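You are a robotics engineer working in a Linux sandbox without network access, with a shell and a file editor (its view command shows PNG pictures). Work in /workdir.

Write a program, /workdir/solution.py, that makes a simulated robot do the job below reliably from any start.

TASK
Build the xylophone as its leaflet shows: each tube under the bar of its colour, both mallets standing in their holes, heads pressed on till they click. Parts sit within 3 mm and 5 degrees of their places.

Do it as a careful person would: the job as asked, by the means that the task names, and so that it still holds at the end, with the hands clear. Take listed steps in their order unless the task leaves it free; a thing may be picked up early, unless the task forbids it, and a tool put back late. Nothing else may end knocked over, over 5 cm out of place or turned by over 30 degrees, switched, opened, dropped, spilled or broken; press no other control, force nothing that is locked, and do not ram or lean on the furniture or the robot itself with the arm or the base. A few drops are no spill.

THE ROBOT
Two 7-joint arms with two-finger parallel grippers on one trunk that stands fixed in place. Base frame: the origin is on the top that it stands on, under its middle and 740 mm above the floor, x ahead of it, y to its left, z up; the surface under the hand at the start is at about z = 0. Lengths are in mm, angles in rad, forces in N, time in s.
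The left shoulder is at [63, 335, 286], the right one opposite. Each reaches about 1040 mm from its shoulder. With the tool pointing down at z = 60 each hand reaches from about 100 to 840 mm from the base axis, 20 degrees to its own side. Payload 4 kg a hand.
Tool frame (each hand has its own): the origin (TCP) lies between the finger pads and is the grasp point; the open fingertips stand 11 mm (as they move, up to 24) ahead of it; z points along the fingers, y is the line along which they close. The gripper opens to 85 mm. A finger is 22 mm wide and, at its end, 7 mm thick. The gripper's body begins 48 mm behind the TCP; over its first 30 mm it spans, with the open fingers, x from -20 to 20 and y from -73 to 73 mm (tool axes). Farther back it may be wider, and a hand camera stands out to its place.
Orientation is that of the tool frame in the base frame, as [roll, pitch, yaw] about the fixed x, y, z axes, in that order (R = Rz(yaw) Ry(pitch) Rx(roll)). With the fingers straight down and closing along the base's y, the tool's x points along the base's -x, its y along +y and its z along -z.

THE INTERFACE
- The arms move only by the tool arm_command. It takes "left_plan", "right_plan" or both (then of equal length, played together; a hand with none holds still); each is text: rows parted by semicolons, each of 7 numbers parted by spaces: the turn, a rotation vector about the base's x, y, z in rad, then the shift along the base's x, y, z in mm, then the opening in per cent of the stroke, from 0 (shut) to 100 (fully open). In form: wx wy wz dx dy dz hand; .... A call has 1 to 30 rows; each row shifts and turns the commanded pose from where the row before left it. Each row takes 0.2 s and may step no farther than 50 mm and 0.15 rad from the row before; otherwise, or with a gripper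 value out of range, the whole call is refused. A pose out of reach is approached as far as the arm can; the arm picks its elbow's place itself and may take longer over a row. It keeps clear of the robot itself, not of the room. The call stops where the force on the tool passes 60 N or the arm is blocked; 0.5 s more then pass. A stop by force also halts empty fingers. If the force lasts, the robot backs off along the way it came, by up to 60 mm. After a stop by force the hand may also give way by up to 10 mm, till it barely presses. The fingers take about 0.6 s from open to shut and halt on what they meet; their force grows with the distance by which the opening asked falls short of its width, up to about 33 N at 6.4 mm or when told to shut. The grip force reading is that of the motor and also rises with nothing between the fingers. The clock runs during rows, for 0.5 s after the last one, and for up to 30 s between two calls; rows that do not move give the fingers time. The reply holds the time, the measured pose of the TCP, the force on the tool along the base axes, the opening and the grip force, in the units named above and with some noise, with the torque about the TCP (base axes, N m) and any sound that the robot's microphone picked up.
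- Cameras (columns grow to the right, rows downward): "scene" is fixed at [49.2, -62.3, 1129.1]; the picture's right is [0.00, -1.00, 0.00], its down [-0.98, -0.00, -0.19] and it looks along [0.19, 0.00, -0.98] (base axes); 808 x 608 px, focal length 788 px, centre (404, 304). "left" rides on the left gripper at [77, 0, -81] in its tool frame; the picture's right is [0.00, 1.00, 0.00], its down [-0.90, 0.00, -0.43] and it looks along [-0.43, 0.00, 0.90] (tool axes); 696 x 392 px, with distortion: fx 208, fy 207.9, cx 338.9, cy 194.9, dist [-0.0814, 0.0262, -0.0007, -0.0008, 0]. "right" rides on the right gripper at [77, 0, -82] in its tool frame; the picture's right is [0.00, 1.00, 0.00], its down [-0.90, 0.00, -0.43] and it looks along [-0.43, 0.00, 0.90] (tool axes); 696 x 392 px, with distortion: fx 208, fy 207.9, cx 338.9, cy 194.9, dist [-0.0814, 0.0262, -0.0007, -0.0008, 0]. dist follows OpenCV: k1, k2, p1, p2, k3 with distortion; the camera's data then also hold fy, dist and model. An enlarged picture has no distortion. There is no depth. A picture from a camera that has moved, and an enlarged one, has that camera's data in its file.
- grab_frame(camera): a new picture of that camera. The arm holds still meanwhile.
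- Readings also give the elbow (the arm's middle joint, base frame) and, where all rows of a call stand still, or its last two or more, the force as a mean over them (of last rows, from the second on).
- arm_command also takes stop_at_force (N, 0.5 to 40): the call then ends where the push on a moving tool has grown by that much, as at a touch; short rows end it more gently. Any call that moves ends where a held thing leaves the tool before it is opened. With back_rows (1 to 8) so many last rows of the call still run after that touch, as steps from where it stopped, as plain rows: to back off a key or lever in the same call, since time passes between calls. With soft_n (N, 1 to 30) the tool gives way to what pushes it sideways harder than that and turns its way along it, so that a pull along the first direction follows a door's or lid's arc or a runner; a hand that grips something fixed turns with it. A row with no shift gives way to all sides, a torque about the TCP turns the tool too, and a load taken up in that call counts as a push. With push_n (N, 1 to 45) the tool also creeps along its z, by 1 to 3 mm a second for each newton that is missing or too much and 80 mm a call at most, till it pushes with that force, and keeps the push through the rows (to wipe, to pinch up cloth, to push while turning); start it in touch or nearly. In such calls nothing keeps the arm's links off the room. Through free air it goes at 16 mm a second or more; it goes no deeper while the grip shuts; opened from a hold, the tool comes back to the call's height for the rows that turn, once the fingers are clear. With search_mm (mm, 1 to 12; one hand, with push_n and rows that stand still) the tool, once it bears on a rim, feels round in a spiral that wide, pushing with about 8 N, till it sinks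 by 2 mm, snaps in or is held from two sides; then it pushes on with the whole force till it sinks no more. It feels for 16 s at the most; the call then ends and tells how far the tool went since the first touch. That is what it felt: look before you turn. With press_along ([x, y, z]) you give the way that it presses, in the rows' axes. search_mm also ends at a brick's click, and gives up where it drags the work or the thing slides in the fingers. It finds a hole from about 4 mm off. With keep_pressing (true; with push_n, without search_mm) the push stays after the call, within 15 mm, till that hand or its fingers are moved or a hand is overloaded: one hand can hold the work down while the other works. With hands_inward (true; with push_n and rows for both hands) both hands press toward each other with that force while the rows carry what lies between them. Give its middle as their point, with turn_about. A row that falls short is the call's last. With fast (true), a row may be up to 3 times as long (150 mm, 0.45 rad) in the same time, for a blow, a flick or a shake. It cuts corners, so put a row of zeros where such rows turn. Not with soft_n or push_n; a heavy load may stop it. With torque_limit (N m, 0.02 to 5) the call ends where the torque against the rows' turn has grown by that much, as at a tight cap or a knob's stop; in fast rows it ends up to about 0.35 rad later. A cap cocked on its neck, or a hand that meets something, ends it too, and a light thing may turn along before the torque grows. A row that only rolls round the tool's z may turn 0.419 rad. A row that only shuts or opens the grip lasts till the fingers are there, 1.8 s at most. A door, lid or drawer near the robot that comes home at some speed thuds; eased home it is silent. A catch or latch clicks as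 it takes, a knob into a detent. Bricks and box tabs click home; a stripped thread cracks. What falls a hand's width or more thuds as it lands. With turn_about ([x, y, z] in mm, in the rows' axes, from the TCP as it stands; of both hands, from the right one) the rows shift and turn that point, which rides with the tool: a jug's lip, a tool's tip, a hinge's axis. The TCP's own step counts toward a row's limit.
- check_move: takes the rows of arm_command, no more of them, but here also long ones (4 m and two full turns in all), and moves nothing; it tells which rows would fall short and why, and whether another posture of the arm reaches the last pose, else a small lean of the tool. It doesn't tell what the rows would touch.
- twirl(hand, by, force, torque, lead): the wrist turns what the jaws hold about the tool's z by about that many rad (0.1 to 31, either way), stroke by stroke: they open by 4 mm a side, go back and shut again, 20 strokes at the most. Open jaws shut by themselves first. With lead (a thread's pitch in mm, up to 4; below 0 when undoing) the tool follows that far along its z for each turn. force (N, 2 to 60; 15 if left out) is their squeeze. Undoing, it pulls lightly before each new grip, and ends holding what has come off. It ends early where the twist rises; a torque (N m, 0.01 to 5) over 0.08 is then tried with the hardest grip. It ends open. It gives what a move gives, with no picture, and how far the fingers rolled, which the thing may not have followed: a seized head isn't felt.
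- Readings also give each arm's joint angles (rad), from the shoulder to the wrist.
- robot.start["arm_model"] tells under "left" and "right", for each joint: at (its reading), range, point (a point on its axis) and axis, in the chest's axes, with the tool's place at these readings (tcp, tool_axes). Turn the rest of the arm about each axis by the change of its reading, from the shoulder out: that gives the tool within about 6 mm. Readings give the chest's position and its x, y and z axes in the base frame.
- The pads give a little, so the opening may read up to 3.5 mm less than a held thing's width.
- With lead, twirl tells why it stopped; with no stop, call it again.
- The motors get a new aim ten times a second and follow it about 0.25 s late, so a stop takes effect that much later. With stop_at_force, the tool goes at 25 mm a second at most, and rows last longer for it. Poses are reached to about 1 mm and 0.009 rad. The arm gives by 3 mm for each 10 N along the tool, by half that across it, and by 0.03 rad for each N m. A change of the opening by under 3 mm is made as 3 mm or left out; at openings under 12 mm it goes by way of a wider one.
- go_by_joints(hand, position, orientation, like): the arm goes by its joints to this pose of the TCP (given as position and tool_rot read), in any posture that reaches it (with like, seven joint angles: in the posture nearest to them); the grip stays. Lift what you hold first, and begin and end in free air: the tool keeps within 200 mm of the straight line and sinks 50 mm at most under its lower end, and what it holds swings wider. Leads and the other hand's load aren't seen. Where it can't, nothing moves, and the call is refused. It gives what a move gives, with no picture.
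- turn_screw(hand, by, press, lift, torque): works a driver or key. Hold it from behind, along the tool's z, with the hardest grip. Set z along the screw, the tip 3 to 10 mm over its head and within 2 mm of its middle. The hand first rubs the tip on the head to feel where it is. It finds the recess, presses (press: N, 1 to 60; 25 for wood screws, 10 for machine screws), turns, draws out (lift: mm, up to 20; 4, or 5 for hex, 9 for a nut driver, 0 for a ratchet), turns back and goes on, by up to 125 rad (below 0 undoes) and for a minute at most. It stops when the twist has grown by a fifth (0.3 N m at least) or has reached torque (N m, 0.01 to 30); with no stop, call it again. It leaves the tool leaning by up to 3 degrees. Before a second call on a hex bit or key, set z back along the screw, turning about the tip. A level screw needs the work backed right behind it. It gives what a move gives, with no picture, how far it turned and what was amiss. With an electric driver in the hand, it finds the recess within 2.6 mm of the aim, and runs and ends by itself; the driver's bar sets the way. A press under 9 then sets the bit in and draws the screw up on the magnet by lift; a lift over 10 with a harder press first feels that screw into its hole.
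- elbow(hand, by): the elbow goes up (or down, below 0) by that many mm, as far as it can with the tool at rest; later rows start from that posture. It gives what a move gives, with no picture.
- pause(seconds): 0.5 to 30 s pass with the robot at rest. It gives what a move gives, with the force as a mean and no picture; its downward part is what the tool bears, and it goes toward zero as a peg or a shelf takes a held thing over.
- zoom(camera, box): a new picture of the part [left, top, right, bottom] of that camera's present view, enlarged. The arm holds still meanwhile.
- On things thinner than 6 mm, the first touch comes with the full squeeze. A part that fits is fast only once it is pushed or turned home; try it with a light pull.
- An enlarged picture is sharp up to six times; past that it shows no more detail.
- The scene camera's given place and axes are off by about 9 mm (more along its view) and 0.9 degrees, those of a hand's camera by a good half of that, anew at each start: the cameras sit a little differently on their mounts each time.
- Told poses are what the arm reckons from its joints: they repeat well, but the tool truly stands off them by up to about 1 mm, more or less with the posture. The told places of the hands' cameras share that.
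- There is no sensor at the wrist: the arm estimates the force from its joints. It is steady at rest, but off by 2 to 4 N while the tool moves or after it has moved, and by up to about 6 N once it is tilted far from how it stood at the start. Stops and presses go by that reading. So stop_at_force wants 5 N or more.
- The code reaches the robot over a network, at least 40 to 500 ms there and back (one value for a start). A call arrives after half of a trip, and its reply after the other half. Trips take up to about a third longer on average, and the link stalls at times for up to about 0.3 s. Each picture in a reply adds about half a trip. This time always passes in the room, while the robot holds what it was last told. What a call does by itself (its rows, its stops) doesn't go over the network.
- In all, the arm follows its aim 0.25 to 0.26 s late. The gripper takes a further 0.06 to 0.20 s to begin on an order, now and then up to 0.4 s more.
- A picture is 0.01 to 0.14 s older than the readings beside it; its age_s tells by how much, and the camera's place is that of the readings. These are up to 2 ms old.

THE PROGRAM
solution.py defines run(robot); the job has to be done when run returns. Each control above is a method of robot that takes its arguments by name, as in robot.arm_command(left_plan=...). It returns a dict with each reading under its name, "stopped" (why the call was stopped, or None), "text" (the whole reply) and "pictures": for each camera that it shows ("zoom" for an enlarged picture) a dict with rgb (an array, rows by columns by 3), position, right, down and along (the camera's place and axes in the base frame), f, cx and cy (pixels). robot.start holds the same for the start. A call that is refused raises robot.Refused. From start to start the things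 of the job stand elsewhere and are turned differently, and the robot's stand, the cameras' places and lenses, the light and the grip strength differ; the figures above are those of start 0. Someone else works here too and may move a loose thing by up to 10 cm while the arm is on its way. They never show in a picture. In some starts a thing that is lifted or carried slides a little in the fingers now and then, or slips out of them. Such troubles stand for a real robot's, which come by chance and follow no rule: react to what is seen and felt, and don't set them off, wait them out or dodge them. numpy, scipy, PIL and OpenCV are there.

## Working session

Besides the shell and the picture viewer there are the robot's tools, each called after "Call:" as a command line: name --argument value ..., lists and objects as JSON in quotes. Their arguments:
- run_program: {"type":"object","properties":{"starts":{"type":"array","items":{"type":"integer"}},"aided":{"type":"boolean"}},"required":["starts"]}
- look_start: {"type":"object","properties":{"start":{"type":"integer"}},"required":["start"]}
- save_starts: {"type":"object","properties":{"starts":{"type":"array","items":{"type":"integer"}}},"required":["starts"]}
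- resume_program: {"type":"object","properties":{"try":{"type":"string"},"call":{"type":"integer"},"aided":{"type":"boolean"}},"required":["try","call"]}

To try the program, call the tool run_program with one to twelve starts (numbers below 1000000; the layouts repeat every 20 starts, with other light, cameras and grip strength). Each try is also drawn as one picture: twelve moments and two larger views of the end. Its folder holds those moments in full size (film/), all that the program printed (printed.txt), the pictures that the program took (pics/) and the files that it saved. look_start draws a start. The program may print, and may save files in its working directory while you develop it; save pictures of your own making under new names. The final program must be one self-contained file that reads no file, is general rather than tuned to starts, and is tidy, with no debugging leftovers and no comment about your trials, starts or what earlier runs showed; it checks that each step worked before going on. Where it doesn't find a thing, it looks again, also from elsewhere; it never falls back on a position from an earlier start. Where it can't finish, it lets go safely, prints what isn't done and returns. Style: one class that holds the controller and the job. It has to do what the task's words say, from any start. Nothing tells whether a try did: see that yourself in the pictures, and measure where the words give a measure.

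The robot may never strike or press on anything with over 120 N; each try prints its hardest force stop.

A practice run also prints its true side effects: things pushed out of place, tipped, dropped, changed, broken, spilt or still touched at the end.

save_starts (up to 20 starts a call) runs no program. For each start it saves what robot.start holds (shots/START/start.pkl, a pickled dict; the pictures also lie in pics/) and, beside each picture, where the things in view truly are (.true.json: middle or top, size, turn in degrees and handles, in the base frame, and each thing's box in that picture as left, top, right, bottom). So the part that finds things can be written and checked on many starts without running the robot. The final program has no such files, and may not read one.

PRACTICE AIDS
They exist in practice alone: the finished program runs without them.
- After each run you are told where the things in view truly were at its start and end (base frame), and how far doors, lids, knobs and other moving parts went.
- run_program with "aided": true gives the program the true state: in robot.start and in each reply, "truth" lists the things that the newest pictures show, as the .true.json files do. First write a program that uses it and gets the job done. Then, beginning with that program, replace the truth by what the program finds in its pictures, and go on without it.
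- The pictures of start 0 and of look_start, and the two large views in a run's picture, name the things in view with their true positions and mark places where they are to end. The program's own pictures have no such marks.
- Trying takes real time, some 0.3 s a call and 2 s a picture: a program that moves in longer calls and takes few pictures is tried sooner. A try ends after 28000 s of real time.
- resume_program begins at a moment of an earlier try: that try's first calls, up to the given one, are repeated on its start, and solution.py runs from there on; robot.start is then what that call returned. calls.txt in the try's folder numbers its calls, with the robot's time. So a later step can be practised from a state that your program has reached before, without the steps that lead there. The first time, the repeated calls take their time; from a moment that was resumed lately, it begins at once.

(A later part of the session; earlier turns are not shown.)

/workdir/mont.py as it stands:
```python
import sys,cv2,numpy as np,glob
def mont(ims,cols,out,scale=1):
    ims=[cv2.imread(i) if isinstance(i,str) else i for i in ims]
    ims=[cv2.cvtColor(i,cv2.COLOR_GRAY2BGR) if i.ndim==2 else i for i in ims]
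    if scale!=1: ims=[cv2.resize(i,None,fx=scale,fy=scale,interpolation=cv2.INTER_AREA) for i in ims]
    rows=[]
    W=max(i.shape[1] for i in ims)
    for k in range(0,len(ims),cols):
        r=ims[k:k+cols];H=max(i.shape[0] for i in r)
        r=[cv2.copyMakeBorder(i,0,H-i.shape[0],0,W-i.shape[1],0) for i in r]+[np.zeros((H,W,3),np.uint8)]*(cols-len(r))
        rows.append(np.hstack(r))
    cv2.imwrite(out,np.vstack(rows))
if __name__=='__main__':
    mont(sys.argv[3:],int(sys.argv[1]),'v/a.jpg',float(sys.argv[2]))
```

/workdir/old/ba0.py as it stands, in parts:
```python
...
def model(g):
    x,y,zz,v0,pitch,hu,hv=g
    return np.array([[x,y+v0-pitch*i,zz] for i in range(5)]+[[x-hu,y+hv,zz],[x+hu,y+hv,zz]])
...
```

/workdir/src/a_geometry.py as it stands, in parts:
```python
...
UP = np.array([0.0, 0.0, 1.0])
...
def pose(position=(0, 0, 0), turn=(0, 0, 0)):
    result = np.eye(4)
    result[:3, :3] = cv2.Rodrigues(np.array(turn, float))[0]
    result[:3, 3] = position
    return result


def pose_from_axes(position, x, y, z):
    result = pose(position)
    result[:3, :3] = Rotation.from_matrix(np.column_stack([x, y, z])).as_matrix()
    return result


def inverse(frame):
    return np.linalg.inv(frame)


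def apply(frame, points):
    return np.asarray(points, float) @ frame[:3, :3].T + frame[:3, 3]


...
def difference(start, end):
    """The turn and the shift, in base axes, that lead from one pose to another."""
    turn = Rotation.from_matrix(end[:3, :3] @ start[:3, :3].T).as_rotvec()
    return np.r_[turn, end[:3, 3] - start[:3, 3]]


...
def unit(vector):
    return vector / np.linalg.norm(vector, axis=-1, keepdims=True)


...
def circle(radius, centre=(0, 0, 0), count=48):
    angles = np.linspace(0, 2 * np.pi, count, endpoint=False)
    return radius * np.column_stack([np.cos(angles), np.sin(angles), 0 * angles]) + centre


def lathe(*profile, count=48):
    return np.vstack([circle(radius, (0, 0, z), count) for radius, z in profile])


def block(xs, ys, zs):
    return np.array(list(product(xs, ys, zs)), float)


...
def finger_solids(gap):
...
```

```bash
cd /workdir && cat old/lib0.py old/e3.py old/ba0.py col.py rect.py; cat shots/0/pics/000_scene.true.json | head -c 3000
```

```text
import numpy as np, cv2, pickle
from scipy.spatial.transform import Rotation as Rot
def down(yaw=0,pitch=0):
    return Rot.from_euler('z',yaw,degrees=True).as_matrix()@np.diag([-1.,1,-1])@Rot.from_euler('y',pitch,degrees=True).as_matrix()
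class B:
    def __init__(s,robot):
        s.r=robot; s.st=robot.start; s.op={'left':100,'right':100}; s.shots=[]
    def pose(s,h):
        return Rot.from_euler('xyz',s.st[h+'_tool_rot']).as_matrix(),np.array(s.st[h+'_position'])
    def cmd(s,h,rows,**k):
        s.st=s.r.arm_command(**{h+'_plan':';'.join(' '.join('%.5f'%v for v in r) for r in rows)},**k)
        return s.st
    def go(s,h,R,p,op=None,step=45,hold=1,**k):
        if op is not None: s.op[h]=op
        R0,p0=s.pose(h); w=Rot.from_matrix(R@R0.T).as_rotvec(); d=np.array(p)-p0
        n=int(max(1,np.ceil(np.linalg.norm(w)/.14),np.ceil(np.linalg.norm(d)/step)))
        rows=[[*(w/n),*(d/n),s.op[h]]]*n+[[0]*6+[s.op[h]]]*hold
        for i in range(0,len(rows),30): r=s.cmd(h,rows[i:i+30],**k)
        R1,p1=s.pose(h)
        print('go',h,np.round(p,1),'err',np.round(p1-p,1),np.round(Rot.from_matrix(R1@R.T).as_rotvec(),3),'F',r[h+'_wrist_force'],'gap',r[h+'_finger_gap'],r[h+'_grip_force'],r['stopped'],r['clock'],r[h+'_joint angles'])
        return r
    def zoomat(s,h,P,half,cam=None):
        if cam is None:
            R,p=s.pose(h); c=s.r.start['pictures'][h]; s0=s.r.start
            R0=Rot.from_euler('xyz',s0[h+'_tool_rot']).as_matrix();p0=np.array(s0[h+'_position'])
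            A=R@R0.T@np.array([c['right'],c['down'],c['along']]).T; o=p+R@R0.T@(c['position']-p0)
            q=A.T@(np.array(P)-o); x,y=q[:2]/q[2]; r2=x*x+y*y; k=1+c['dist'][0]*r2+c['dist'][1]*r2*r2
            u,v=c['cx']+c['f']*x*k,c['cy']+c['f']*y*k; w=half*c['f']/q[2]; hh=w*392/696
        else:
            c=s.r.start['pictures']['scene'];A=np.array([c['right'],c['down'],c['along']]).T;q=A.T@(np.array(P)-c['position'])
            u,v=c['cx']+c['f']*q[0]/q[2],c['cy']+c['f']*q[1]/q[2]; w=half*c['f']/q[2]; hh=w*.75;h='scene'
        box=[int(u-w),int(v-hh),int(u+w),int(v+hh)]
        try: z=s.r.zoom(camera=h,box=box)
        except s.r.Refused as e: print('refused',box,e); return
        z=z['pictures']['zoom']; print('zoom',box,z['f'],z['cx'],z['cy'],z['rgb'].shape)
        s.shots.append((z,{k:v for k,v in s.st.items() if k!='pictures'}));return z
    def grab(s,h):
        z=s.r.grab_frame(camera=h)['pictures'][h]; s.shots.append((z,{k:v for k,v in s.st.items() if k!='pictures'}));return z
    def save(s): pickle.dump(s.shots,open('shots.pkl','wb'))
def rodr(a,t):
    K=np.array([[0,-a[2],a[1]],[a[2],0,-a[0]],[-a[1],a[0],0]])
    return np.eye(3)+np.sin(t)*K+(1-np.cos(t))*K@K
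class Kin:
    def __init__(s,st,h):
        m=st['arm_model'][h]; C=np.array(st['chest axes']).T; o=np.array(st['chest position'])
        s.at=np.array(m['at']);s.rng=np.array(m['range']);s.P=np.array(m['point'])@C.T+o;s.A=np.array(m['axis'])@C.T;s.A/=np.linalg.norm(s.A,axis=1,keepdims=True)
        s.tcp=C@m['tcp']+o;s.R=C@np.array(m['tool_axes']).T
    def fk(s,q):
        R=np.eye(3);t=np.zeros(3);P=[];A=[]
        for i in range(7):
            P.append(R@s.P[i]+t);A.append(R@s.A[i]);r=rodr(s.A[i],q[i]-s.at[i]);t=R@(s.P[i]-r@s.P[i])+t;R=R@r
        return R@s.R,R@s.tcp+t,np.array(P),np.array(A)
    def ik(s,R,p,q):
        q=np.array(q,float)
        for _ in range(80):
            R1,p1,P,A=s.fk(q);J=np.r_[np.cross(A,p1-P).T/300,A.T];e=np.r_[(p-p1)/300,Rot.from_matrix(R@R1.T).as_rotvec()]
            Ji=J.T@np.linalg.inv(J@J.T+1e-3*np.eye(6));g=np.zeros(7);g[2]=-.3*q[2];d=Ji@e+(np.eye(7)-Ji@J)@g
            q+=d*min(1,.4/abs(d).max());q[::2]=(q[::2]+np.pi)%(2*np.pi)-np.pi
        return q,np.linalg.norm(e)
def joints(b,h,R,p):
    k=Kin(b.r.start,h);q,e=k.ik(R,np.array(p,float),[0,.4,0,1.5,0,1.2,0]);t0=b.st['clock'];q0=b.st[h+'_joint angles']
    try: r=b.r.go_by_joints(hand=h,position=list(map(float,p)),orientation=Rot.from_matrix(R).as_euler('xyz').tolist(),like=q.tolist())
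    except b.r.Refused as ex: print('REFUSED',ex,q.round(2));return b.go(h,R,p)
    b.st=r;R1,p1=b.pose(h);print('joints',h,'from',q0,'like',q.round(2),round(e,3),'got',r[h+'_joint angles'],'err',np.round(p1-p,1),'dt',round(r['clock']-t0,1),[l for l in r['text'].split('\n') if not l.startswith(('left','right','chest','clock'))])
def extra(r): print('   TEXT',[l for l in r['text'].split('\n') if not l.startswith(('left','right','chest','clock'))])
def run(robot):
    b=B(robot); h='right'; 
    joints(b,'left',down(180),[350,400,350])
    def hand(op):
        b.op[h]=op; r=b.cmd(h,[[0]*6+[op]]); print('hand',op,r[h+'_finger_gap'],r[h+'_grip_force'],r[h+'_wrist_force'],r['clock']);extra(r)
    def touch(d,f=8,n=3,**k):
        r=b.cmd(h,[[0,0,0,0,0,-d/n,b.op[h]]]*n,stop_at_force=f,**k);print('touch',r[h+'_position'],r[h+'_wrist_force'],r['stopped'],r['clock']);extra(r)
    def pic(box=[208,60,468,250]):
        z=robot.zoom(camera=h,box=box)['pictures']['zoom'];b.shots.append((z,{k:v for k,v in b.st.items() if k!='pictures'}))
    R=down(90+45);joints(b,h,R,[182,-164,300]);b.go(h,R,[182,-164,140],op=60)
    R=down(135,12);p=np.array([182,-164,59])-R[:,2]*18;b.go(h,R,p+[0,0,60]);pic()
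    b.go(h,R,p);hand(0);b.go(h,R,p+[0,0,130]);pic()
    R=down(100,12);p=np.array([378,-46,76+59])-R[:,2]*18
    b.go(h,R,p+[0,0,60]);b.go(h,R,p+[0,0,15]);b.go(h,R,p+[0,0,15]);pic();touch(75);hand(42);b.go(h,R,p+[0,0,60]);pic()
    c=np.array([371,-416,19.]);ax=np.array([np.cos(np.radians(-3)),np.sin(np.radians(-3)),0]);g=c+ax*25
    R=down(-3,-45) if down(-3,-45)[0,2]<0 else down(-3,45)
    b.go(h,down(100),[378,-300,330]);joints(b,h,R,g+[0,0,230]);p=g-R[:,2]*18;b.go(h,R,p+[0,0,70],op=35);pic([168,0,508,250])
    b.go(h,R,p);hand(0);b.go(h,R,p+[0,0,200]);pic([168,0,508,250])
    T=Rot.from_euler('z',100,degrees=True).as_matrix()@Rot.from_euler('y',-90,degrees=True).as_matrix()@Rot.from_euler('z',3,degrees=True).as_matrix()
    R=T@R;p=np.array([346,-224,76+110])-R[:,2]*18
    joints(b,h,R,p+[0,0,80]);b.go(h,R,p+[0,0,15]);b.go(h,R,p+[0,0,15]);pic([168,0,508,250]);touch(80);pic([168,0,508,250]);hand(30);b.go(h,R,p+[0,0,90]);pic([168,0,508,250])
    R=down(90);joints(b,h,R,[412,-330,330]);b.go(h,R,[412,-296,100],op=55);R=down(90,0)
    R=down(170);b.go(h,R,[412,-296,100]);pic();b.go(h,R,[412,-296,27]);hand(0);b.go(h,R,[412,-296,280]);pic()
    R=down(90);b.go(h,R,[346,-224,262]);b.go(h,R,[346,-224,262]);pic();touch(60,6);pic()
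    r=b.cmd(h,[[0]*7]*5,push_n=25,search_mm=4);print(r['text'])
    hand(50);pic();b.go(h,R,[346,-224,290]);pic()
    b.go(h,R,[346,-400,330]);b.zoomat(h,[346,-224,150],100,'scene')
    b.save()
import pickle,numpy as np,cv2,sys
from scipy.spatial.transform import Rotation as Rot
from scipy.optimize import least_squares
from scipy.ndimage import map_coordinates
np.set_printoptions(precision=3,suppress=True,linewidth=150)
S=pickle.load(open('runs/005_start2/shots.pkl','rb'))
Z=[(z,s) for z,s in S if z['rgb'].shape[0]==390]
def cam(z,c):
    R=np.array([z['right'],z['down'],z['along']]).T; R=Rot.from_matrix(R).as_matrix()
    return R@Rot.from_rotvec(c[:3]).as_matrix(), z['position']+R@c[3:6]
def proj(z,c,P):
    R,o=cam(z,c); q=(P-o)@R; return z['f']*q[...,:2]/q[...,2:]+[z['cx']-.5,z['cy']-.5]
for z,s in Z:
    R,o=cam(z,np.zeros(6));T=Rot.from_euler('xyz',s['right_tool_rot']).as_matrix()
    print(T.T@(o-s['right_position']),Rot.from_matrix(T.T@R).as_rotvec())
# hand-clicked: rings red..blue, holes near/far
pts={0:[(569,186),(483,187),(397,187),(311,188),(225,188),(104,124),(133,247)],
1:[(565,193),(481,194),(396,195),(313,195),(228,195),(89,126),(153,253)],
2:[(444,328),(412,277),(376,218),(334,151),(284,71),None,None],
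3:[(568,126),(479,152),(394,175),(314,197),(236,218),(115,189),None],
4:[None,(482,168),(398,169),(313,169),None,(119,108),None],
5:[(542,184),(460,185),(378,186),(296,186),(213,187),(100,123),(120,243)]}
def model(g):
    x,y,zz,v0,pitch,hu,hv=g
    return np.array([[x,y+v0-pitch*i,zz] for i in range(5)]+[[x-hu,y+hv,zz],[x+hu,y+hv,zz]])
def res(p):
    M=model([378+p[6],-10,*p[7:12]]);r=[]
    for k,P in pts.items():
        q=proj(Z[k][0],p[:6],M)
        r+=[q[i]-P[i] for i in range(7) if P[i]]
    return np.r_[np.ravel(r),p[:3]*100,p[3:6]*.1]
p=least_squares(res,[0]*7+[80,105,42,29,-114]).x;print(p,np.std(res(p)))
# edge refinement
def edges(z,uv,n,w):
    t=np.arange(-w,w+.01,.25);im=cv2.GaussianBlur(z['rgb'].astype(np.float32),(0,0),.8)
    X=uv[:,None]+n[:,None]*t[None,:,None]
    pr=np.stack([map_coordinates(im[...,c],[X[...,1],X[...,0]],order=3,mode='nearest') for c in range(3)],-1)
    g=np.linalg.norm(np.gradient(pr,axis=1),axis=2)*4;i=g.argmax(1)
    ok=(i>0)&(i<len(t)-1)&(g.max(1)>4)&(uv>3).all(1)&(uv<[690,385]).all(1)
    return uv+n*t[i][:,None],ok
a=np.linspace(0,2*np.pi,48,endpoint=False);C=np.c_[np.cos(a),np.sin(a),0*a]
def curves(p):
    M=model([378+p[6],-10,*p[7:12]]);ro,ri,rh,rm=p[12:16];out=[];pe=p[16:19]
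    for i in range(5):
        for r in (ro,ri,rh): out.append(M[i]+r*C)
    out+=[M[5]+rm*C,M[6]+rm*C]
    return np.array(out)
p=np.r_[p,19,14.7,13,6,np.zeros(36)]
for it in range(3):
    obs=[]
    for k,(z,s) in enumerate(Z):
        uv=proj(z,p[:6]+p[16+6*k:22+6*k],curves(p));t=np.roll(uv,-1,1)-np.roll(uv,1,1);n=np.stack([t[...,1],-t[...,0]],-1);n/=np.linalg.norm(n,axis=-1,keepdims=True)
        e,ok=edges(z,uv.reshape(-1,2),n.reshape(-1,2),1.75);obs.append((e,n.reshape(-1,2),ok))
    def res(p):
        r=[]
        for k,((z,s),(e,n,ok)) in enumerate(zip(Z,obs)):
            r.append((((proj(z,p[:6]+p[16+6*k:22+6*k],curves(p)).reshape(-1,2)-e)*n).sum(1))[ok])
        return np.r_[np.concatenate(r),(p[16:].reshape(-1,6)*[300,300,300,2,2,2]).ravel(),p[:3]*100,p[3:6]*.1]
    o=least_squares(res,p,loss='soft_l1',f_scale=.3,x_scale='jac');p=o.x;print(p[:16],np.median(abs(o.fun)),len(o.fun))
print(p[16:].reshape(-1,6))
pickle.dump(p,open('ba0.pkl','wb'))
from mont import mont
ims=[]
for k in (0,1,2,5):
    z=Z[k][0];c=p[:6]+p[16+6*k:22+6*k];im=cv2.resize(z['rgb'][...,::-1],None,fx=1.4,fy=1.4,interpolation=cv2.INTER_CUBIC)
    x0=378+p[6]
    def dot(P,col):
        for u in proj(z,c,np.array(P,float).reshape(-1,3)): cv2.circle(im,tuple(np.round((u+.5)*1.4*16-8).astype(int)),16,col,-1,cv2.LINE_AA,4)
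    for i,L in enumerate((190,179,168,157,146)):
        for sg in(-1,1):
            for h in (93,113): dot([x0+sg*.276*L,-10+p[8]-p[9]*i,h],(0,255,0))
    dot([[x0+a*65,-10+b*135,p[7]] for a in(-1,1) for b in (-1,1)],(255,0,255))
    ims.append(im)
mont(ims,2,'v/a.jpg')
import pickle,numpy as np,cv2
from mont import mont
np.set_printoptions(precision=2,suppress=True,linewidth=200)
ims=[];hist=np.zeros((400,400,3));cnt=np.zeros((400,400))
for s in (3,4,6,9,14,18):
    st,shots=pickle.load(open(f'runs/008_start{s}/shots.pkl','rb'))
    for h in ('left','right'):
        Z=[z for a,z in shots if a==h]
        print(s,h,[np.median(z['rgb'].reshape(-1,3),0).astype(int).tolist() for z in Z], np.median(st['pictures'][h]['rgb'].reshape(-1,3),0))
        L=np.log(np.vstack([cv2.blur(z['rgb'],(7,7))[::4,::4].reshape(-1,3) for z in Z])+4.)
        ab=np.c_[L[:,0]-L[:,1],L[:,1]-L[:,2]];m=np.median(ab,0)
        for r in (.15,.1,.06,.06): k=np.linalg.norm(ab-m,axis=1)<r;m=np.median(ab[k],0)
        tab=np.exp(np.median(L[k],0));print('   table',m,tab,k.mean())
        for z in Z:
            im=cv2.GaussianBlur(z['rgb'].astype(np.float32),(0,0),1.2)*np.array([185,162,125])/tab
            g=np.linalg.norm(np.gradient(im,axis=0),axis=2)+np.linalg.norm(np.gradient(im,axis=1),axis=2)
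            L=np.log(im+6);a=L[...,0]-L[...,1];b=L[...,1]-L[...,2];k=g<9
            i=np.clip((a[k]+1.8)*100,0,399).astype(int);j=np.clip((2.2-b[k])*100,0,399).astype(int)
            np.add.at(hist,(j,i),im[k]);np.add.at(cnt,(j,i),1)
out=np.clip(hist/np.maximum(cnt,1)[...,None],0,255).astype(np.uint8)[...,::-1].copy();out[cnt<1]=255
d=(np.clip(np.log1p(cnt)/8,0,1)*255).astype(np.uint8);d=cv2.applyColorMap(d,cv2.COLORMAP_JET)
o=[]
for im in (out,d):
    im=cv2.resize(im,None,fx=2,fy=2,interpolation=0)
    for v in np.arange(-1.5,2.1,.5):
        cv2.line(im,(int((v+1.8)*200),0),(int((v+1.8)*200),800),(128,128,128));cv2.putText(im,'%.1f'%v,(int((v+1.8)*200),12),0,.4,(0,0,255));cv2.line(im,(0,int((2.2-v)*200)),(800,int((2.2-v)*200)),(128,128,128));cv2.putText(im,'%.1f'%v,(0,int((2.2-v)*200)),0,.4,(0,0,255))
    o.append(im[:700])
mont(o,2,'v/a.jpg')
import pickle,numpy as np,cv2
from scipy.spatial.transform import Rotation as Rot
from mont import mont
def rect(z,O,a,b,ra,rb,s,grid=10,shift=(0,0)):
    A,Bb=np.meshgrid(np.arange(ra[0],ra[1],1/s),np.arange(rb[0],rb[1],1/s))
    P=O+A[...,None]*a+Bb[...,None]*b
    R=np.array([z['right'],z['down'],z['along']]).T;q=(P-z['position'])@R
    uv=(z['f']*q[...,:2]/q[...,2:]+[z['cx']-.5+shift[0],z['cy']-.5+shift[1]]).astype(np.float32)
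    im=cv2.remap(z['rgb'][...,::-1],uv[...,0],uv[...,1],cv2.INTER_CUBIC)
    im=(255*(im/255.)**.6).astype(np.uint8);o=im.copy()
    for v in range(ra[0],ra[1],grid): x=int((v-ra[0])*s);cv2.line(o,(x,0),(x,9999),(0,0,255) if v%50==0 else (0,255,0));cv2.putText(im,str(v),(x,10),0,.3,(255,0,0)) if v%20==0 else 0
    for v in range(rb[0],rb[1],grid): x=int((v-rb[0])*s);cv2.line(o,(0,x),(9999,x),(0,0,255) if v%50==0 else (0,255,0));cv2.putText(im,str(v),(0,x),0,.3,(255,0,0)) if v%20==0 else 0
    return cv2.addWeighted(im,.7,o,.3,0)
if __name__=='__main__':
    S=[x for x in pickle.load(open('runs/005_start2/shots.pkl','rb')) if x[0]['rgb'].shape[0]==608]
    ims=[]
    for k,ax in ((0,0),(1,1)):
        z,s=S[k];R=Rot.from_euler('xyz',s['right_tool_rot']).as_matrix();p=np.array(s['right_position'])
        ims.append(rect(z,p,R[:,ax],R[:,2],(-90,130) if ax==0 else (-90,90),(-200,50),4))
    mont(ims,2,'v/a.jpg')
{"time_s": 0.0, "things": [{"name": "red resonator tube", "centre": [317.0, -357.0, 37.0], "size": [30.0, 30.0, 75.0], "yaw": -146.0, "tilt": 0, "foot_top_z": [0.0, 75.0], "box": [588, 252, 620, 283]}, {"name": "red-dot bar", "centre": [351.0, 202.0, 6.0], "size": [28.0, 190.0, 12.0], "yaw": -90.0, "tilt": 0, "foot_top_z": [0.0, 12.0], "box": [201, 190, 228, 318]}, {"name": "orange resonator tube", "centre": [182.0, -164.0, 33.0], "size": [30.0, 30.0, 66.0], "yaw": 13.0, "tilt": 0, "foot_top_z": [0.0, 66.0], "box": [458, 351, 482, 376]}, {"name": "orange-dot bar", "centre": [404.0, 72.0, 6.0], "size": [28.0, 179.0, 12.0], "yaw": -80.0, "tilt": 0, "foot_top_z": [0.0, 12.0], "box": [286, 159, 323, 278]}, {"name": "yellow resonator tube", "centre": [277.0, -203.0, 29.0], "size": [30.0, 30.0, 58.0], "yaw": 1.0, "tilt": 0, "foot_top_z": [0.0, 58.0], "box": [484, 283, 507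, 310]}, {"name": "yellow-dot bar", "centre": [501.0, 320.0, 6.0], "size": [28.0, 168.0, 12.0], "yaw": -74.0, "tilt": 0, "foot_top_z": [0.0, 12.0], "box": [118, 103, 163, 212]}, {"name": "green resonator tube", "centre": [205.0, -76.0, 24.0], "size": [30.0, 30.0, 48.0], "yaw": -167.0, "tilt": 0, "foot_top_z": [0.0, 48.0], "box": [395, 336, 416, 360]}, {"name": "green-dot bar", "centre": [342.0, 150.0, 6.0], "size": [28.0, 157.0, 12.0], "yaw": -95.0, "tilt": 0, "foot_top_z": [0.0, 12.0], "box": [233, 206, 266, 313]}, {"name": "blue resonator tube", "centre": [480.0, -178.0, 21.0], "size": [30.0, 30.0, 42.0], "yaw": 116.0, "tilt": 0, "foot_top_z": [0.0, 42.0], "box": [463, 151, 484, 176]}, {"name": "blue-dot bar", "centre": [398.0, 249.0, 6.0], "size": [28.0, 146.0, 12.0], "yaw": -89.0, "tilt": 0, "foot_top_z": [0.0, 12.0], "box": [172, 174, 196, 272]}, {"name": "mallet stick", "centre": [371.0, -416.0, 19.0], "size": [11.0, 11.0, 170.0], "yaw": -93.0, "tilt": 90, "foot_top_z": [13.0, 26.0], "box": [633, 180, 642, 293]}, {"name": "mallet stick", "centre": [368.0, -464.0, 19.0], "size": [11.0, 11.0, 170.0], "yaw": -94.0, "tilt": 90, "foot_top_z": [13.0, 26.0], "box": [667, 182, 675, 295]}, {"name": "mallet head", "centre": [412.0, -296.0, 12.0], "size": [25.0, 25.0, 23.0], "yaw": -75.0, "tilt": 0, "foot_top_z": [0.0, 23.0], "box": [544, 201, 563, 221]}, {"name": "mallet head", "centre": [488.0, -481.0, 12.0], "size": [25.0, 25.0, 23.0], "yaw": -35.0, "tilt": 0, "foot_top_z": [0.0, 23.0], "box": [663, 152, 684, 172]}, {"name": "xylophone frame", "centre": [378.0, -110.0, 57.0], "size": [270.0, 130.0, 113.0], "yaw": -90.0, "tilt": 0, "foot_top_z": [0.0, 113.0], "box": [331, 175, 528, 278]}, {"name": "xylophone leaflet", "centre": [615.0, -120.0, 133.0], "size": [420.0, 193.0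, 265.0], "yaw": -91.0, "tilt": 0, "foot_top_z": [0.0, 265.0], "box": [286, 0, 602, 147]}]}
```

View /workdir/start0/pics/000_scene.png

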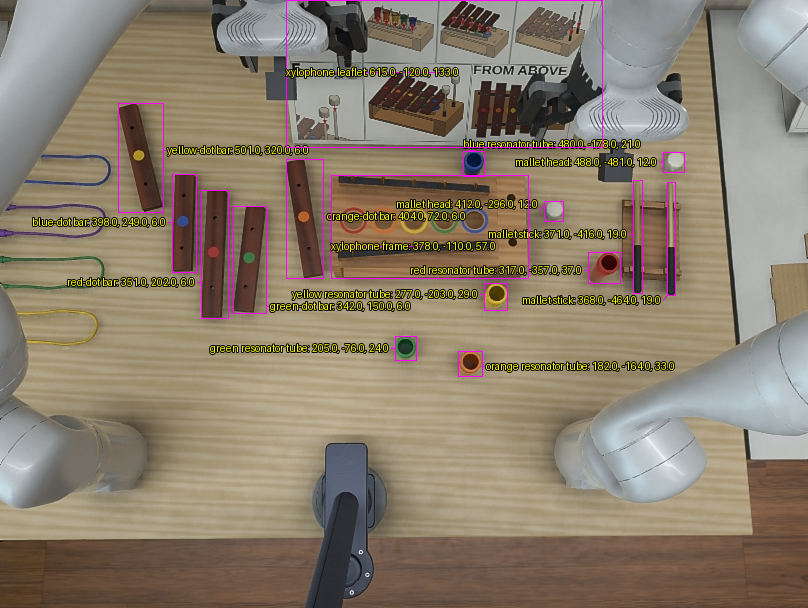

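```bash
cd /workdir && cat > view.py <<'EOF'
import pickle,sys,cv2,numpy as np
from mont import mont
f=sys.argv[1]; cols=int(sys.argv[2]); sc=float(sys.argv[3])
S=pickle.load(open(f,'rb'))
if isinstance(S,tuple): ims=[z['rgb'][...,::-1].copy() for h,z in S[1]]
else: ims=[z['rgb'][...,::-1].copy() for z,s in S]
if len(sys.argv)>4: ims=[ims[int(i)] for i in sys.argv[4:]]
print(len(ims),[i.shape for i in ims])
mont(ims,cols,'v/a.jpg',sc)
EOF
python view.py runs/007_start0/shots.pkl 3 0.8 && cp v/a.jpg v/b.jpg && python view.py runs/005_start2/shots.pkl 3 0.8 && cp v/a.jpg v/c.jpg && python view.py runs/008_start9/shots.pkl 2 1
```

```text
16 [(390, 696, 3), (390, 696, 3), (390, 696, 3), (390, 696, 3), (390, 696, 3), (390, 696, 3), (390, 696, 3), (390, 696, 3), (390, 696, 3), (390, 696, 3), (390, 696, 3), (390, 696, 3), (390, 696, 3), (390, 696, 3), (390, 696, 3), (608, 808, 3)]
18 [(392, 696, 3), (390, 696, 3), (392, 696, 3), (390, 696, 3), (392, 696, 3), (390, 696, 3), (392, 696, 3), (390, 696, 3), (392, 696, 3), (390, 696, 3), (392, 696, 3), (390, 696, 3), (608, 808, 3), (608, 808, 3), (392, 696, 3), (608, 808, 3), (608, 808, 3), (608, 808, 3)]
8 [(390, 696, 3), (390, 696, 3), (390, 696, 3), (390, 696, 3), (390, 696, 3), (390, 696, 3), (390, 696, 3), (390, 696, 3)]
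```

View /workdir/v/b.jpg

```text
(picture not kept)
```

View /workdir/v/c.jpg

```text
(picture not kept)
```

View /workdir/v/a.jpg

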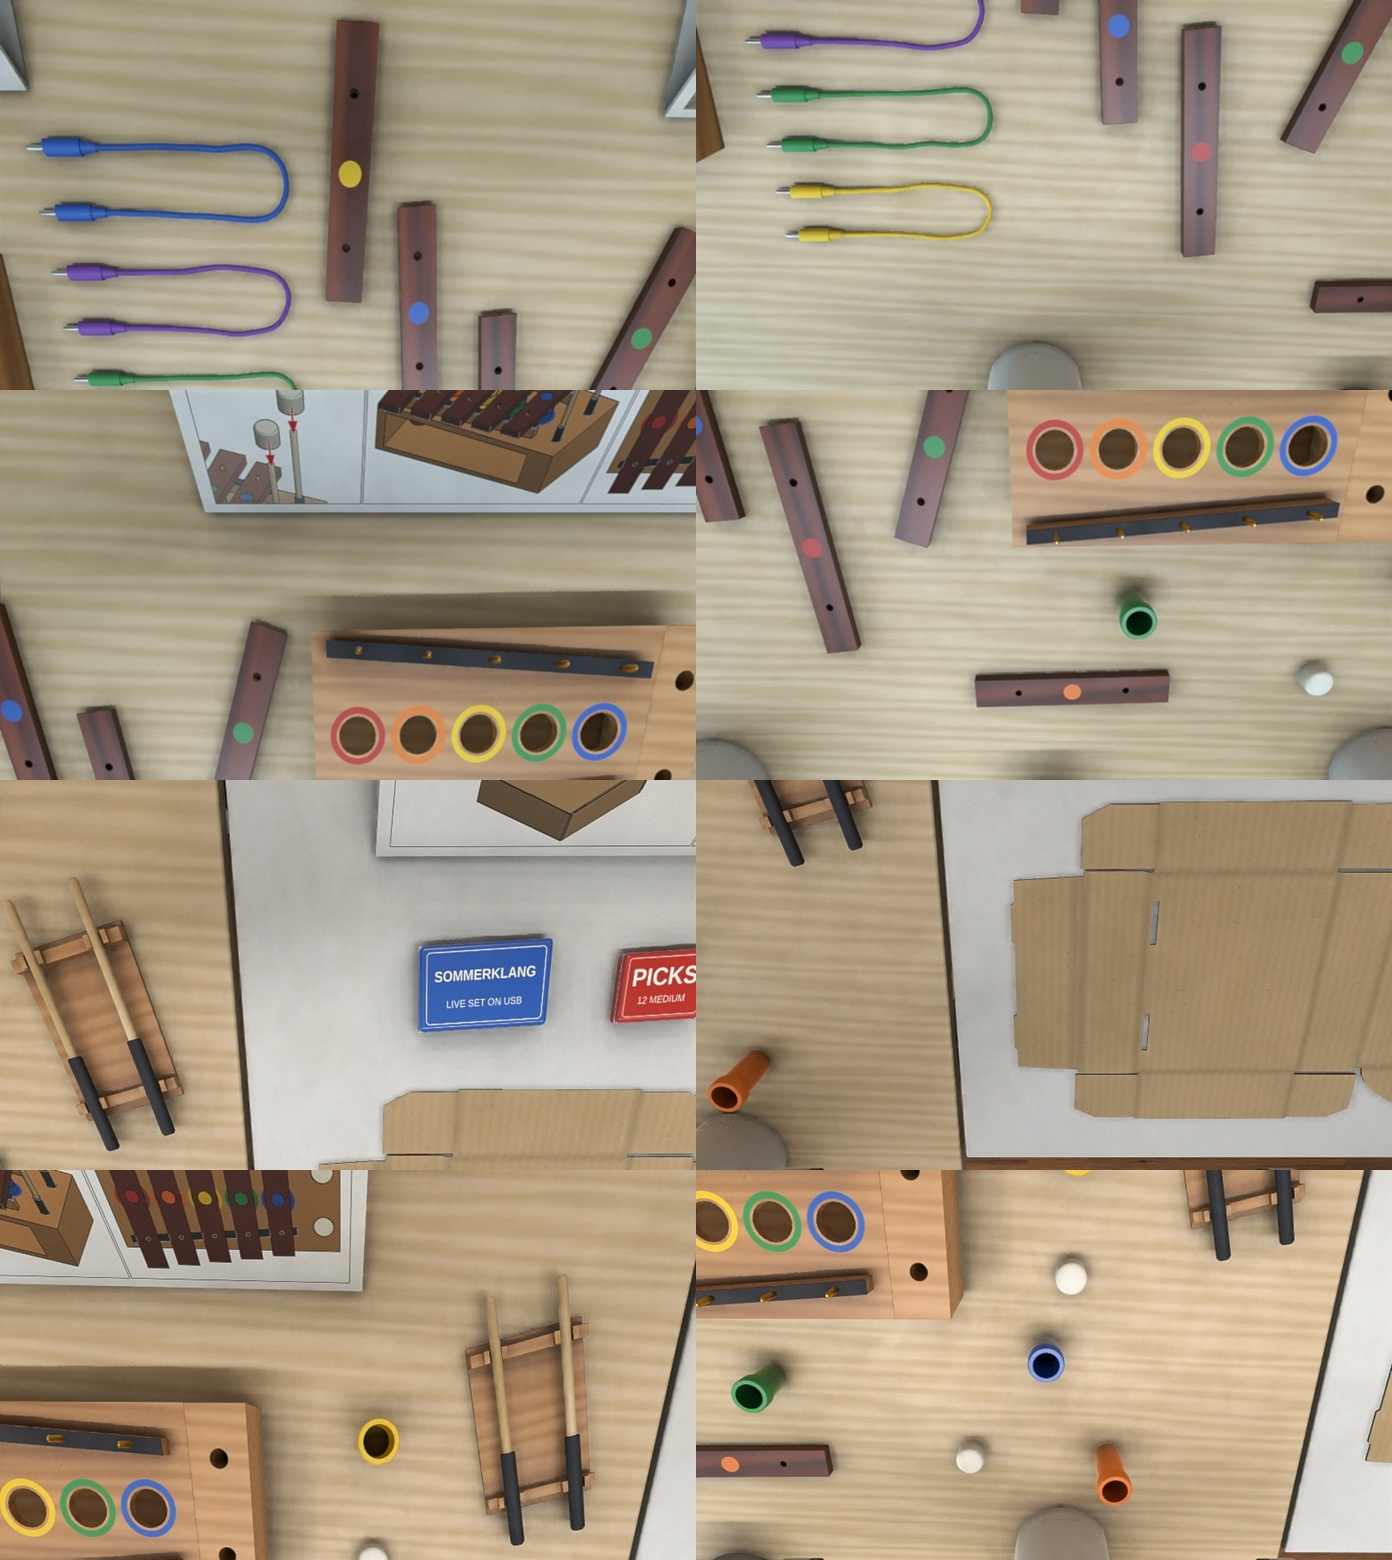

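```bash
cd /workdir && cat > src/b_models.py <<'EOF'


# ---------------------------------------------------------------- the things

NOTES = ("red", "orange", "yellow", "green", "blue")
TUBE_HEIGHTS = (75, 66, 58, 48, 42)
BAR_LENGTHS = (190, 179, 168, 157, 146)
RING_PLACES = (105, 63, 21, -21, -63)
MALLET_HOLES = ((32, -115), (-32, -115))
PIN_SHARE = 0.276
PLATE_TOP, RAIL_TOP, PIN_TOP = 76.0, 94.0, 113.0
COLLAR, BAR_THICKNESS, HEAD_HEIGHT = 12.0, 12.0, 23.0
STICK_LENGTH, HANDLE_LENGTH = 170.0, 70.0


def solid(points, colour=None):
    return Record(points=points, colour=colour)


def mark(points, colour=None, outside=False):
    """A flat outline, anticlockwise from the side that shows, and the colour that it bounds."""
    return Record(points=points, colour=colour, outside=outside)


def tube_model(colour, height):
    neck = height - COLLAR
    return Record(
        kind="tube", name=f"{colour} tube", colour=colour, height=height,
        solids=[solid(lathe((14, neck), (15, neck + 1), (15, height - 1), (14, height)), colour),
                solid(lathe((10.5, 0), (12, 2), (12, neck)), colour)],
        marks=[mark(circle(11.2, (0, 0, height)))])


def bar_model(colour, length):
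    top = BAR_THICKNESS
    holes = [mark(circle(3.2, (side * PIN_SHARE * length, 0, top))) for side in (-1, 1)]
    return Record(
        kind="bar", name=f"{colour} bar", colour=colour, length=length,
        solids=[solid(block((-length / 2, length / 2), (-14, 14), (0, top)), "rosewood")],
        marks=[mark(circle(7.5, (0, 0, top)), colour)] + holes)


def stick_model():
    end = STICK_LENGTH
    return Record(
        kind="stick", name="mallet stick", colour="black",
        solids=[solid(lathe((4, 0), (5.5, 2), (5.5, HANDLE_LENGTH)), "black"),
                solid(lathe((3.5, HANDLE_LENGTH), (3.5, end - 2), (2.3, end)))],
        marks=[])


def head_model():
    top = HEAD_HEIGHT
    return Record(
        kind="head", name="mallet head", colour="white",
        solids=[solid(lathe((11, 0), (12.5, 2), (12.5, top - 3), (10, top)), "white")],
        marks=[])


def frame_model():
    solids = [solid(block((-65, 65), (-135, 135), (0, PLATE_TOP)), "beech")]
    marks = [mark(circle(6.25, (x, y, PLATE_TOP)), "dark") for x, y in MALLET_HOLES]
    for colour, y in zip(NOTES, RING_PLACES):
        marks += [mark(circle(19, (0, y, PLATE_TOP)), colour),
                  mark(circle(14.66, (0, y, PLATE_TOP)), colour, outside=True)]
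    for side in (-1, 1):
        pins = np.array([(side * PIN_SHARE * length, y, 0)
                         for length, y in zip(BAR_LENGTHS, RING_PLACES)])
        along = unit(pins[0] - pins[-1])
        across = 5 * np.cross(along, UP)
        first, last = pins[0] + 18 * along, pins[-1] - 18 * along
        strip = np.array([first + across, first - across, last - across, last + across])
        marks.append(mark(strip + RAIL_TOP * UP, "black"))
        solids.append(solid(np.vstack([strip + PLATE_TOP * UP, strip + RAIL_TOP * UP])))
        solids += [solid(lathe((2.5, RAIL_TOP), (2.5, PIN_TOP), count=8) + pin) for pin in pins]
    return Record(kind="frame", name="frame", solids=solids, marks=marks)
EOF
cat > src/c_vision.py <<'EOF'


# ---------------------------------------------------------------- pictures

TABLE_TINT = (0.13, 0.25)

# Each colour is a region in r = log(R/G), y = log(G/B) and the log of the relative
# brightness v; its terms are all positive inside the region.
COLOUR_RULES = {
    "red": lambda r, y, v: (r - 0.45, 0.1 + 0.35 * r - y, y + 0.2),
    "orange": lambda r, y, v: (r - 0.42, r - 0.22 - 0.4 * y, y - 0.1 - 0.35 * r),
    "yellow": lambda r, y, v: (y - 0.35 - r, r + 0.1, y - 0.52),
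    "green": lambda r, y, v: (-0.1 - r, y),
    "blue": lambda r, y, v: (0.1 - r, -0.22 - y),
    "rosewood": lambda r, y, v: (r - y + 0.02, r - 0.06, y + 0.25, (0.1 - v) / 3),
    "beech": lambda r, y, v: (r - 0.23, y - 0.6 * r, 0.35 + r - y),
    "black": lambda r, y, v: (0.14 - r, r + 0.3, 0.16 - y, y + 0.35, (-0.3 - v) / 3),
    "white": lambda r, y, v: (0.2 - 0.5 * r - y, 0.16 - r, r + 0.15, y + 0.2, (v + 0.8) / 3),
    "dark": lambda r, y, v: ((-0.55 - v) / 3,),
}


def tints(image):
    logs = np.log(cv2.GaussianBlur(image, (0, 0), 1.0) + 6)
    return logs[..., 0] - logs[..., 1], logs[..., 1] - logs[..., 2], logs.mean(axis=2)


def colour_cast(views):
    """How far a camera shifts the tints, judged by the commonest one: the table's."""
    samples = np.hstack([np.reshape(tints(view.image[::4, ::4])[:2], (2, -1)) for view in views]).T
    mode = np.median(samples, axis=0)
    for radius in (0.15, 0.1, 0.06, 0.06):
        mode = np.median(samples[np.linalg.norm(samples - mode, axis=1) < radius], axis=0)
    return mode - TABLE_TINT


def make_view(picture, lens, gap):
    """A picture with its camera's corrected pose and a mask of what the fingers leave free."""
    told = pose_from_axes(picture["position"], picture["right"], picture["down"], picture["along"])
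    view = Record(image=cv2.GaussianBlur(picture["rgb"].astype(np.float32), (0, 0), 0.7),
                  told=told, camera=told @ lens.correction, tool=told @ inverse(lens.mount),
                  focal=picture["f"], middle=np.array([picture["cx"], picture["cy"]]) - 0.5,
                  lens=lens, likeness={})
    view.free = np.zeros(view.image.shape[:2], np.float32)
    view.free[3:-3, 3:-3] = 1
    for points in finger_solids(round(gap)):
        hull = cv2.convexHull(project(view, apply(view.tool, points)).astype(np.int32))
        cv2.fillConvexPoly(view.free, hull, 0)
        cv2.polylines(view.free, [hull], True, 0, int(view.focal / 35))
    return view


def project(view, points):
    seen = (points - view.camera[:3, 3]) @ view.camera[:3, :3]
    return view.focal * seen[..., :2] / np.maximum(seen[..., 2:], 5) + view.middle


def on_level(view, pixels, height):
    """Where the rays through these pixels meet a level plane."""
    rays = np.insert((pixels - view.middle) / view.focal, 2, 1, axis=-1) @ view.camera[:3, :3].T
    eye = view.camera[:3, 3]
    return eye + rays * (height - eye[2]) / np.minimum(rays[..., 2:], -0.05)


def sample(image, pixels):
    grid = np.atleast_3d(pixels.T).T.astype(np.float32) if pixels.ndim == 2 else pixels
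    values = cv2.remap(image, grid.astype(np.float32), None, cv2.INTER_LINEAR)
    return values.reshape(pixels.shape[:-1] + image.shape[2:])


def likeness(view, colour):
    """For each pixel, from 0 to 1, how well it has a colour."""
    if colour not in view.likeness:
        r, y, v = tints(view.image)
        terms = COLOUR_RULES[colour](r - view.lens.cast[0], y - view.lens.cast[1],
                                     v - np.percentile(v[::4, ::4], 65))
        view.likeness[colour] = (0.5 + 0.5 * np.tanh(np.min(terms, axis=0) / 0.07)
                                 ).astype(np.float32)
    return view.likeness[colour]


def contour(view, model, placed, heights=None):
    """Points on the model's edges that a view should show, with outward normals in pixels."""
    drawn = [part for part in model.solids if model.kind != "frame" or part.colour]
    shapes = [project(view, apply(placed, part.points)).astype(np.float32) for part in drawn]
    orders = [cv2.convexHull(shape, returnPoints=False).ravel() for shape in shapes]
    loops = [(part.points[order], part.colour, 1, part) for part, order in zip(drawn, orders)]
    for part in model.marks:
        if cv2.contourArea(project(view, apply(placed, part.points)).astype(np.float32), True) < 0:
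            loops.append((part.points, part.colour, 1 if part.outside else -1, None))
    found = []
    for corners, colour, sense, owner in loops:
        corners = np.vstack([corners, corners[:1]])
        steps = np.diff(project(view, apply(placed, corners)), axis=0)
        run = np.r_[0, np.cumsum(np.linalg.norm(steps, axis=1) + 1e-6)]
        count = int(np.clip(run[-1] / 6, 12, 160))
        at = np.interp((np.arange(count) + 0.5) * run[-1] / count, run, np.arange(len(run)))
        edge = at.astype(int)
        points = corners[edge] + (at - edge)[:, None] * (corners[edge + 1] - corners[edge])
        pixels = project(view, apply(placed, points))
        kept = np.ones(count, bool)
        for part, shape, order in zip(drawn, shapes, orders):
            if owner is not None and part is not owner:
                kept &= ~within(shape[order], pixels)
        normals = sense * unit(steps[edge][:, ::-1] * (1, -1) + 1e-9)
        found.append((points[kept], pixels[kept], normals[kept], np.full(kept.sum(), colour or "")))
    points, pixels, normals, colours = (np.concatenate(column) for column in zip(*found))
    shown = sample(view.free, pixels) > 0.99
    if heights is not None:
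        shown &= in_sight(heights, apply(placed, points), view.camera[:3, 3])
    return Record(points=points[shown], pixels=pixels[shown], normals=normals[shown],
                  colours=colours[shown], share=shown.mean())


def within(polygon, pixels):
    sides = np.roll(polygon, -1, axis=0) - polygon
    offsets = pixels[:, None] - polygon
    left = sides[:, 0] * offsets[..., 1] - sides[:, 1] * offsets[..., 0]
    return (left > -1.5 * np.linalg.norm(sides, axis=1)).all(axis=1)


def across(edges, offsets):
    return edges.pixels[:, None] + edges.normals[:, None] * np.asarray(offsets)[:, None]


def colour_profiles(view, edges, offsets):
    """For each edge point, the likeness of its own colour along its normal."""
    lines = across(edges, offsets)
    profiles = np.zeros(lines.shape[:2])
    for colour in set(edges.colours) - {""}:
        own = edges.colours == colour
        profiles[own] = sample(likeness(view, colour), lines[own])
    return profiles


def find_edges(view, edges, reach, by_colour):
    """For each edge point, the offset in pixels of the picture's edge, and its strength."""
    offsets = np.linspace(-reach, reach, 2 * int(max(reach / 1.2, 6)) + 1)
    if by_colour:
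        steps = (colour_profiles(view, edges, offsets - 2) - colour_profiles(view, edges, offsets + 2))
    else:
        inner, outer = (sample(view.image, across(edges, offsets + side)) for side in (-1, 1))
        steps = 4 * np.linalg.norm(inner - outer, axis=2) / (np.linalg.norm(inner + outer, axis=2) + 150)
    steps *= sample(view.free, across(edges, offsets))
    best = np.argmax(steps * np.exp(-0.5 * (offsets / reach) ** 2), axis=1).clip(1, len(offsets) - 2)
    before, peak, after = (steps[np.arange(len(best)), best + k] for k in (-1, 0, 1))
    bend = np.minimum(before - 2 * peak + after, -1e-6)
    shift = np.clip(0.5 * (before - after) / bend, -1, 1) * (offsets[1] - offsets[0])
    strength = np.clip(peak / 0.5 - 0.2 if by_colour else peak / 0.12 - 0.3, 0, 1)
    return offsets[best] + shift, strength * (np.abs(offsets[best] + shift) < 0.95 * reach)


def fit(views, model, guess, spread, reach, heights=None, axes=None):
    """The pose at which a model's edges lie on those of the pictures.

    The guess may be off by `spread`: three turns and three shifts in the frame `axes`.
    Edges are sought up to `reach` mm from it, first by colour and at last by contrast.
    """
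    axes = pose(guess[:3, 3]) if axes is None else axes
    spread, state = np.asarray(spread, float), np.zeros(6)
    rest = inverse(axes) @ guess
    scales = [view.focal / np.linalg.norm(guess[:3, 3] - view.camera[:3, 3]) for view in views]
    stages = [reach, reach, reach / 2, reach / 4, 0, 0]
    for stage in stages:
        placed = axes @ pose(state[3:], state[:3]) @ rest
        slopes, gaps, weights = [], [], []
        for view, scale in zip(views, scales):
            edges = contour(view, model, placed, heights)
            if len(edges.points) < 8:
                continue
            width = max(stage * scale, 4) if stage else 3
            gap, strength = find_edges(view, edges, width, by_colour=stage > 0)
            moved = [project(view, apply(axes @ pose(s[3:], s[:3]) @ rest, edges.points))
                     for s in state + 1e-4 * np.eye(6)]
            slopes.append(((moved - edges.pixels) * edges.normals).sum(axis=2).T / 1e-4 / width)
            gaps.append(gap / width)
            weights.append(strength)
        if not gaps:
            break
        slopes, gaps, weights = np.vstack(slopes) * spread, np.hstack(gaps), np.hstack(weights)
        step = np.zeros(6)
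        for tolerance in (1, 0.5, 0.3, 0.2):
            trust = 3 * weights / (1 + ((gaps - slopes @ step) / tolerance) ** 2)
            step = np.linalg.solve((slopes.T * trust) @ slopes + np.eye(6),
                                   (slopes.T * trust) @ gaps - state / spread)
        state = state + step * spread
    return axes @ pose(state[3:], state[:3]) @ rest


def agreement(view, model, placed, heights=None):
    """How well a picture bears out a pose (0 to 1), and what share of the edges it can show."""
    edges = contour(view, model, placed, heights)
    if len(edges.points) < 12:
        return 0.0, 0.0
    depth = max(2.5, 1.2 * view.focal / np.linalg.norm(placed[:3, 3] - view.camera[:3, 3]))
    inside, outside = colour_profiles(view, edges, (-depth, depth)).T
    gap, strength = find_edges(view, edges, depth + 1, by_colour=False)
    sharp = strength * (np.abs(gap) < 0.7 * depth)
    coloured = np.minimum(inside, 0.5 * (inside - outside) + 0.5 * sharp)
    return float(np.where(edges.colours == "", sharp, coloured).mean()), edges.share
EOF
cat > src/d_map.py <<'EOF'


# ---------------------------------------------------------------- the height map

MAP_CORNER = np.array([-350.0, -1200.0])
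MAP_SHAPE = (2200, 1400)


def height_map(solids, margin=0):
    """The height of the highest solid over each square millimetre, widened by a margin."""
    heights = np.zeros(MAP_SHAPE, np.float32)
    for points in sorted(solids, key=lambda points: points[:, 2].max()):
        hull = cv2.convexHull(np.round(points[:, :2] - MAP_CORNER).astype(np.int32))
        top = float(points[:, 2].max())
        cv2.fillConvexPoly(heights, hull, top)
        if margin:
            cv2.polylines(heights, [hull], True, top, 2 * margin)
    return heights


def height_under(heights, points):
    cells = np.round(points[..., :2] - MAP_CORNER).astype(int)
    return heights[cells[..., 1].clip(0, MAP_SHAPE[0] - 1), cells[..., 0].clip(0, MAP_SHAPE[1] - 1)]


def headroom(heights, points):
    return float((points[:, 2] - height_under(heights, points)).min())


def in_sight(heights, points, eye):
    rays = points[:, None] + unit(eye - points)[:, None] * np.geomspace(4, 220, 40)[:, None]
    return (rays[..., 2] > height_under(heights, rays) - 1).all(axis=1)
EOF
cat > build.sh <<'EOF'
#!/bin/bash
cd /workdir; cat src/*.py > lib.py
EOF
chmod +x build.sh; ./build.sh
cat > dev.py <<'EOF'
import pickle,sys,time
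from lib import *
from mont import mont
np.set_printoptions(precision=3,suppress=True,linewidth=170)
def toolpose(s,h): return pose(s[h+'_position'],Rotation.from_euler('xyz',s[h+'_tool_rot']).as_rotvec())
def campose(p): return pose_from_axes(p['position'],p['right'],p['down'],p['along'])
def bgr(view): return np.clip(view.image[...,::-1],0,255).astype(np.uint8).copy()
def draw(im,view,model,placed,col=(0,255,0),heights=None,s=1):
    e=contour(view,model,placed,heights)
    for p,n in zip(e.pixels,e.normals):
        q=(p+.5)*s-.5
        cv2.circle(im,tuple(np.round(q*16).astype(int)),10,col,-1,cv2.LINE_AA,4)
    return im
def big(view,s): return cv2.resize(bgr(view),None,fx=s,fy=s,interpolation=cv2.INTER_CUBIC)
EOF
cat > t1.py <<'EOF'
from dev import *
S=pickle.load(open('runs/005_start2/shots.pkl','rb'))
Z=[(z,s) for z,s in S if z['rgb'].shape[0]==390]
p=pickle.load(open('ba0.pkl','rb'))
lens=Record(mount=inverse(toolpose(Z[0][1],'right'))@campose(Z[0][0]),correction=pose(p[3:6],p[:3]),cast=(0,0))
V=[make_view(z,lens,s['right_finger_gap']) for z,s in Z]
F=frame_model();ims=[]
for v in V:
    g=pose((378+3,-10-4,0),(0,0,.03));t=time.time()
    hm=None
    T=fit([v],F,g,(1e-3,1e-3,.1,10,10,.1),10,hm);print(difference(pose((378,-10,0)),T),agreement(v,F,T),time.time()-t)
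    T=fit([v],F,g,(.05,.05,.1,10,10,10),10,hm);print(difference(pose((378,-10,0)),T),agreement(v,F,T))
    ims.append(draw(big(v,1.4),v,F,T,s=1.4))
    cv2.drawContours(ims[-1],cv2.findContours(cv2.resize((v.free<.5).astype(np.uint8),None,fx=1.4,fy=1.4),1,1)[0],-1,(255,0,255))
mont([ims[i] for i in (0,1,2,4)],2,'v/a.jpg')
EOF
python t1.py
```

```text
[ 0.    -0.     0.    -0.034  0.652 -0.016] (0.7418358658935391, np.float64(0.9783653846153846)) 0.17875075340270996
[ 0.001 -0.004  0.     0.31   0.685 -0.157] (0.7459965085110362, np.float64(0.9771634615384616))
[ 0.    -0.     0.    -0.117  0.711  0.015] (0.7756147393581947, np.float64(0.9096459096459096)) 0.1807239055633545
[ 0.002 -0.001  0.    -0.017  0.762  0.039] (0.7767265525904139, np.float64(0.9095354523227384))
[ 0.     0.     0.    -0.002  0.402 -0.026] (0.8092908797875701, np.float64(0.7967377666248432)) 0.18478751182556152
[ 0.002  0.001  0.001 -0.015  0.597 -0.214] (0.8105924665395997, np.float64(0.7967377666248432))
[ 0.     0.     0.001 -0.292  0.632 -0.045] (0.7431662197303217, np.float64(0.9262394195888755)) 0.1847836971282959
[ 0.001 -0.001  0.001 -0.13   0.706 -0.263] (0.7459381713998521, np.float64(0.9285714285714286))
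[ 0.     0.     0.001 -0.313  0.827 -0.088] (0.7731390036888647, np.float64(0.7949940405244339)) 0.16568326950073242
[-0.    -0.002  0.001  0.107  0.779 -0.786] (0.7859793371135857, np.float64(0.7947494033412887))
[ 0.     0.     0.    -0.064  0.817 -0.027] (0.7553537599674552, np.float64(0.9668304668304668)) 0.187774658203125
[ 0.001  0.002  0.    -0.213  0.855 -0.092] (0.7539980254546693, np.float64(0.9668711656441717))
```

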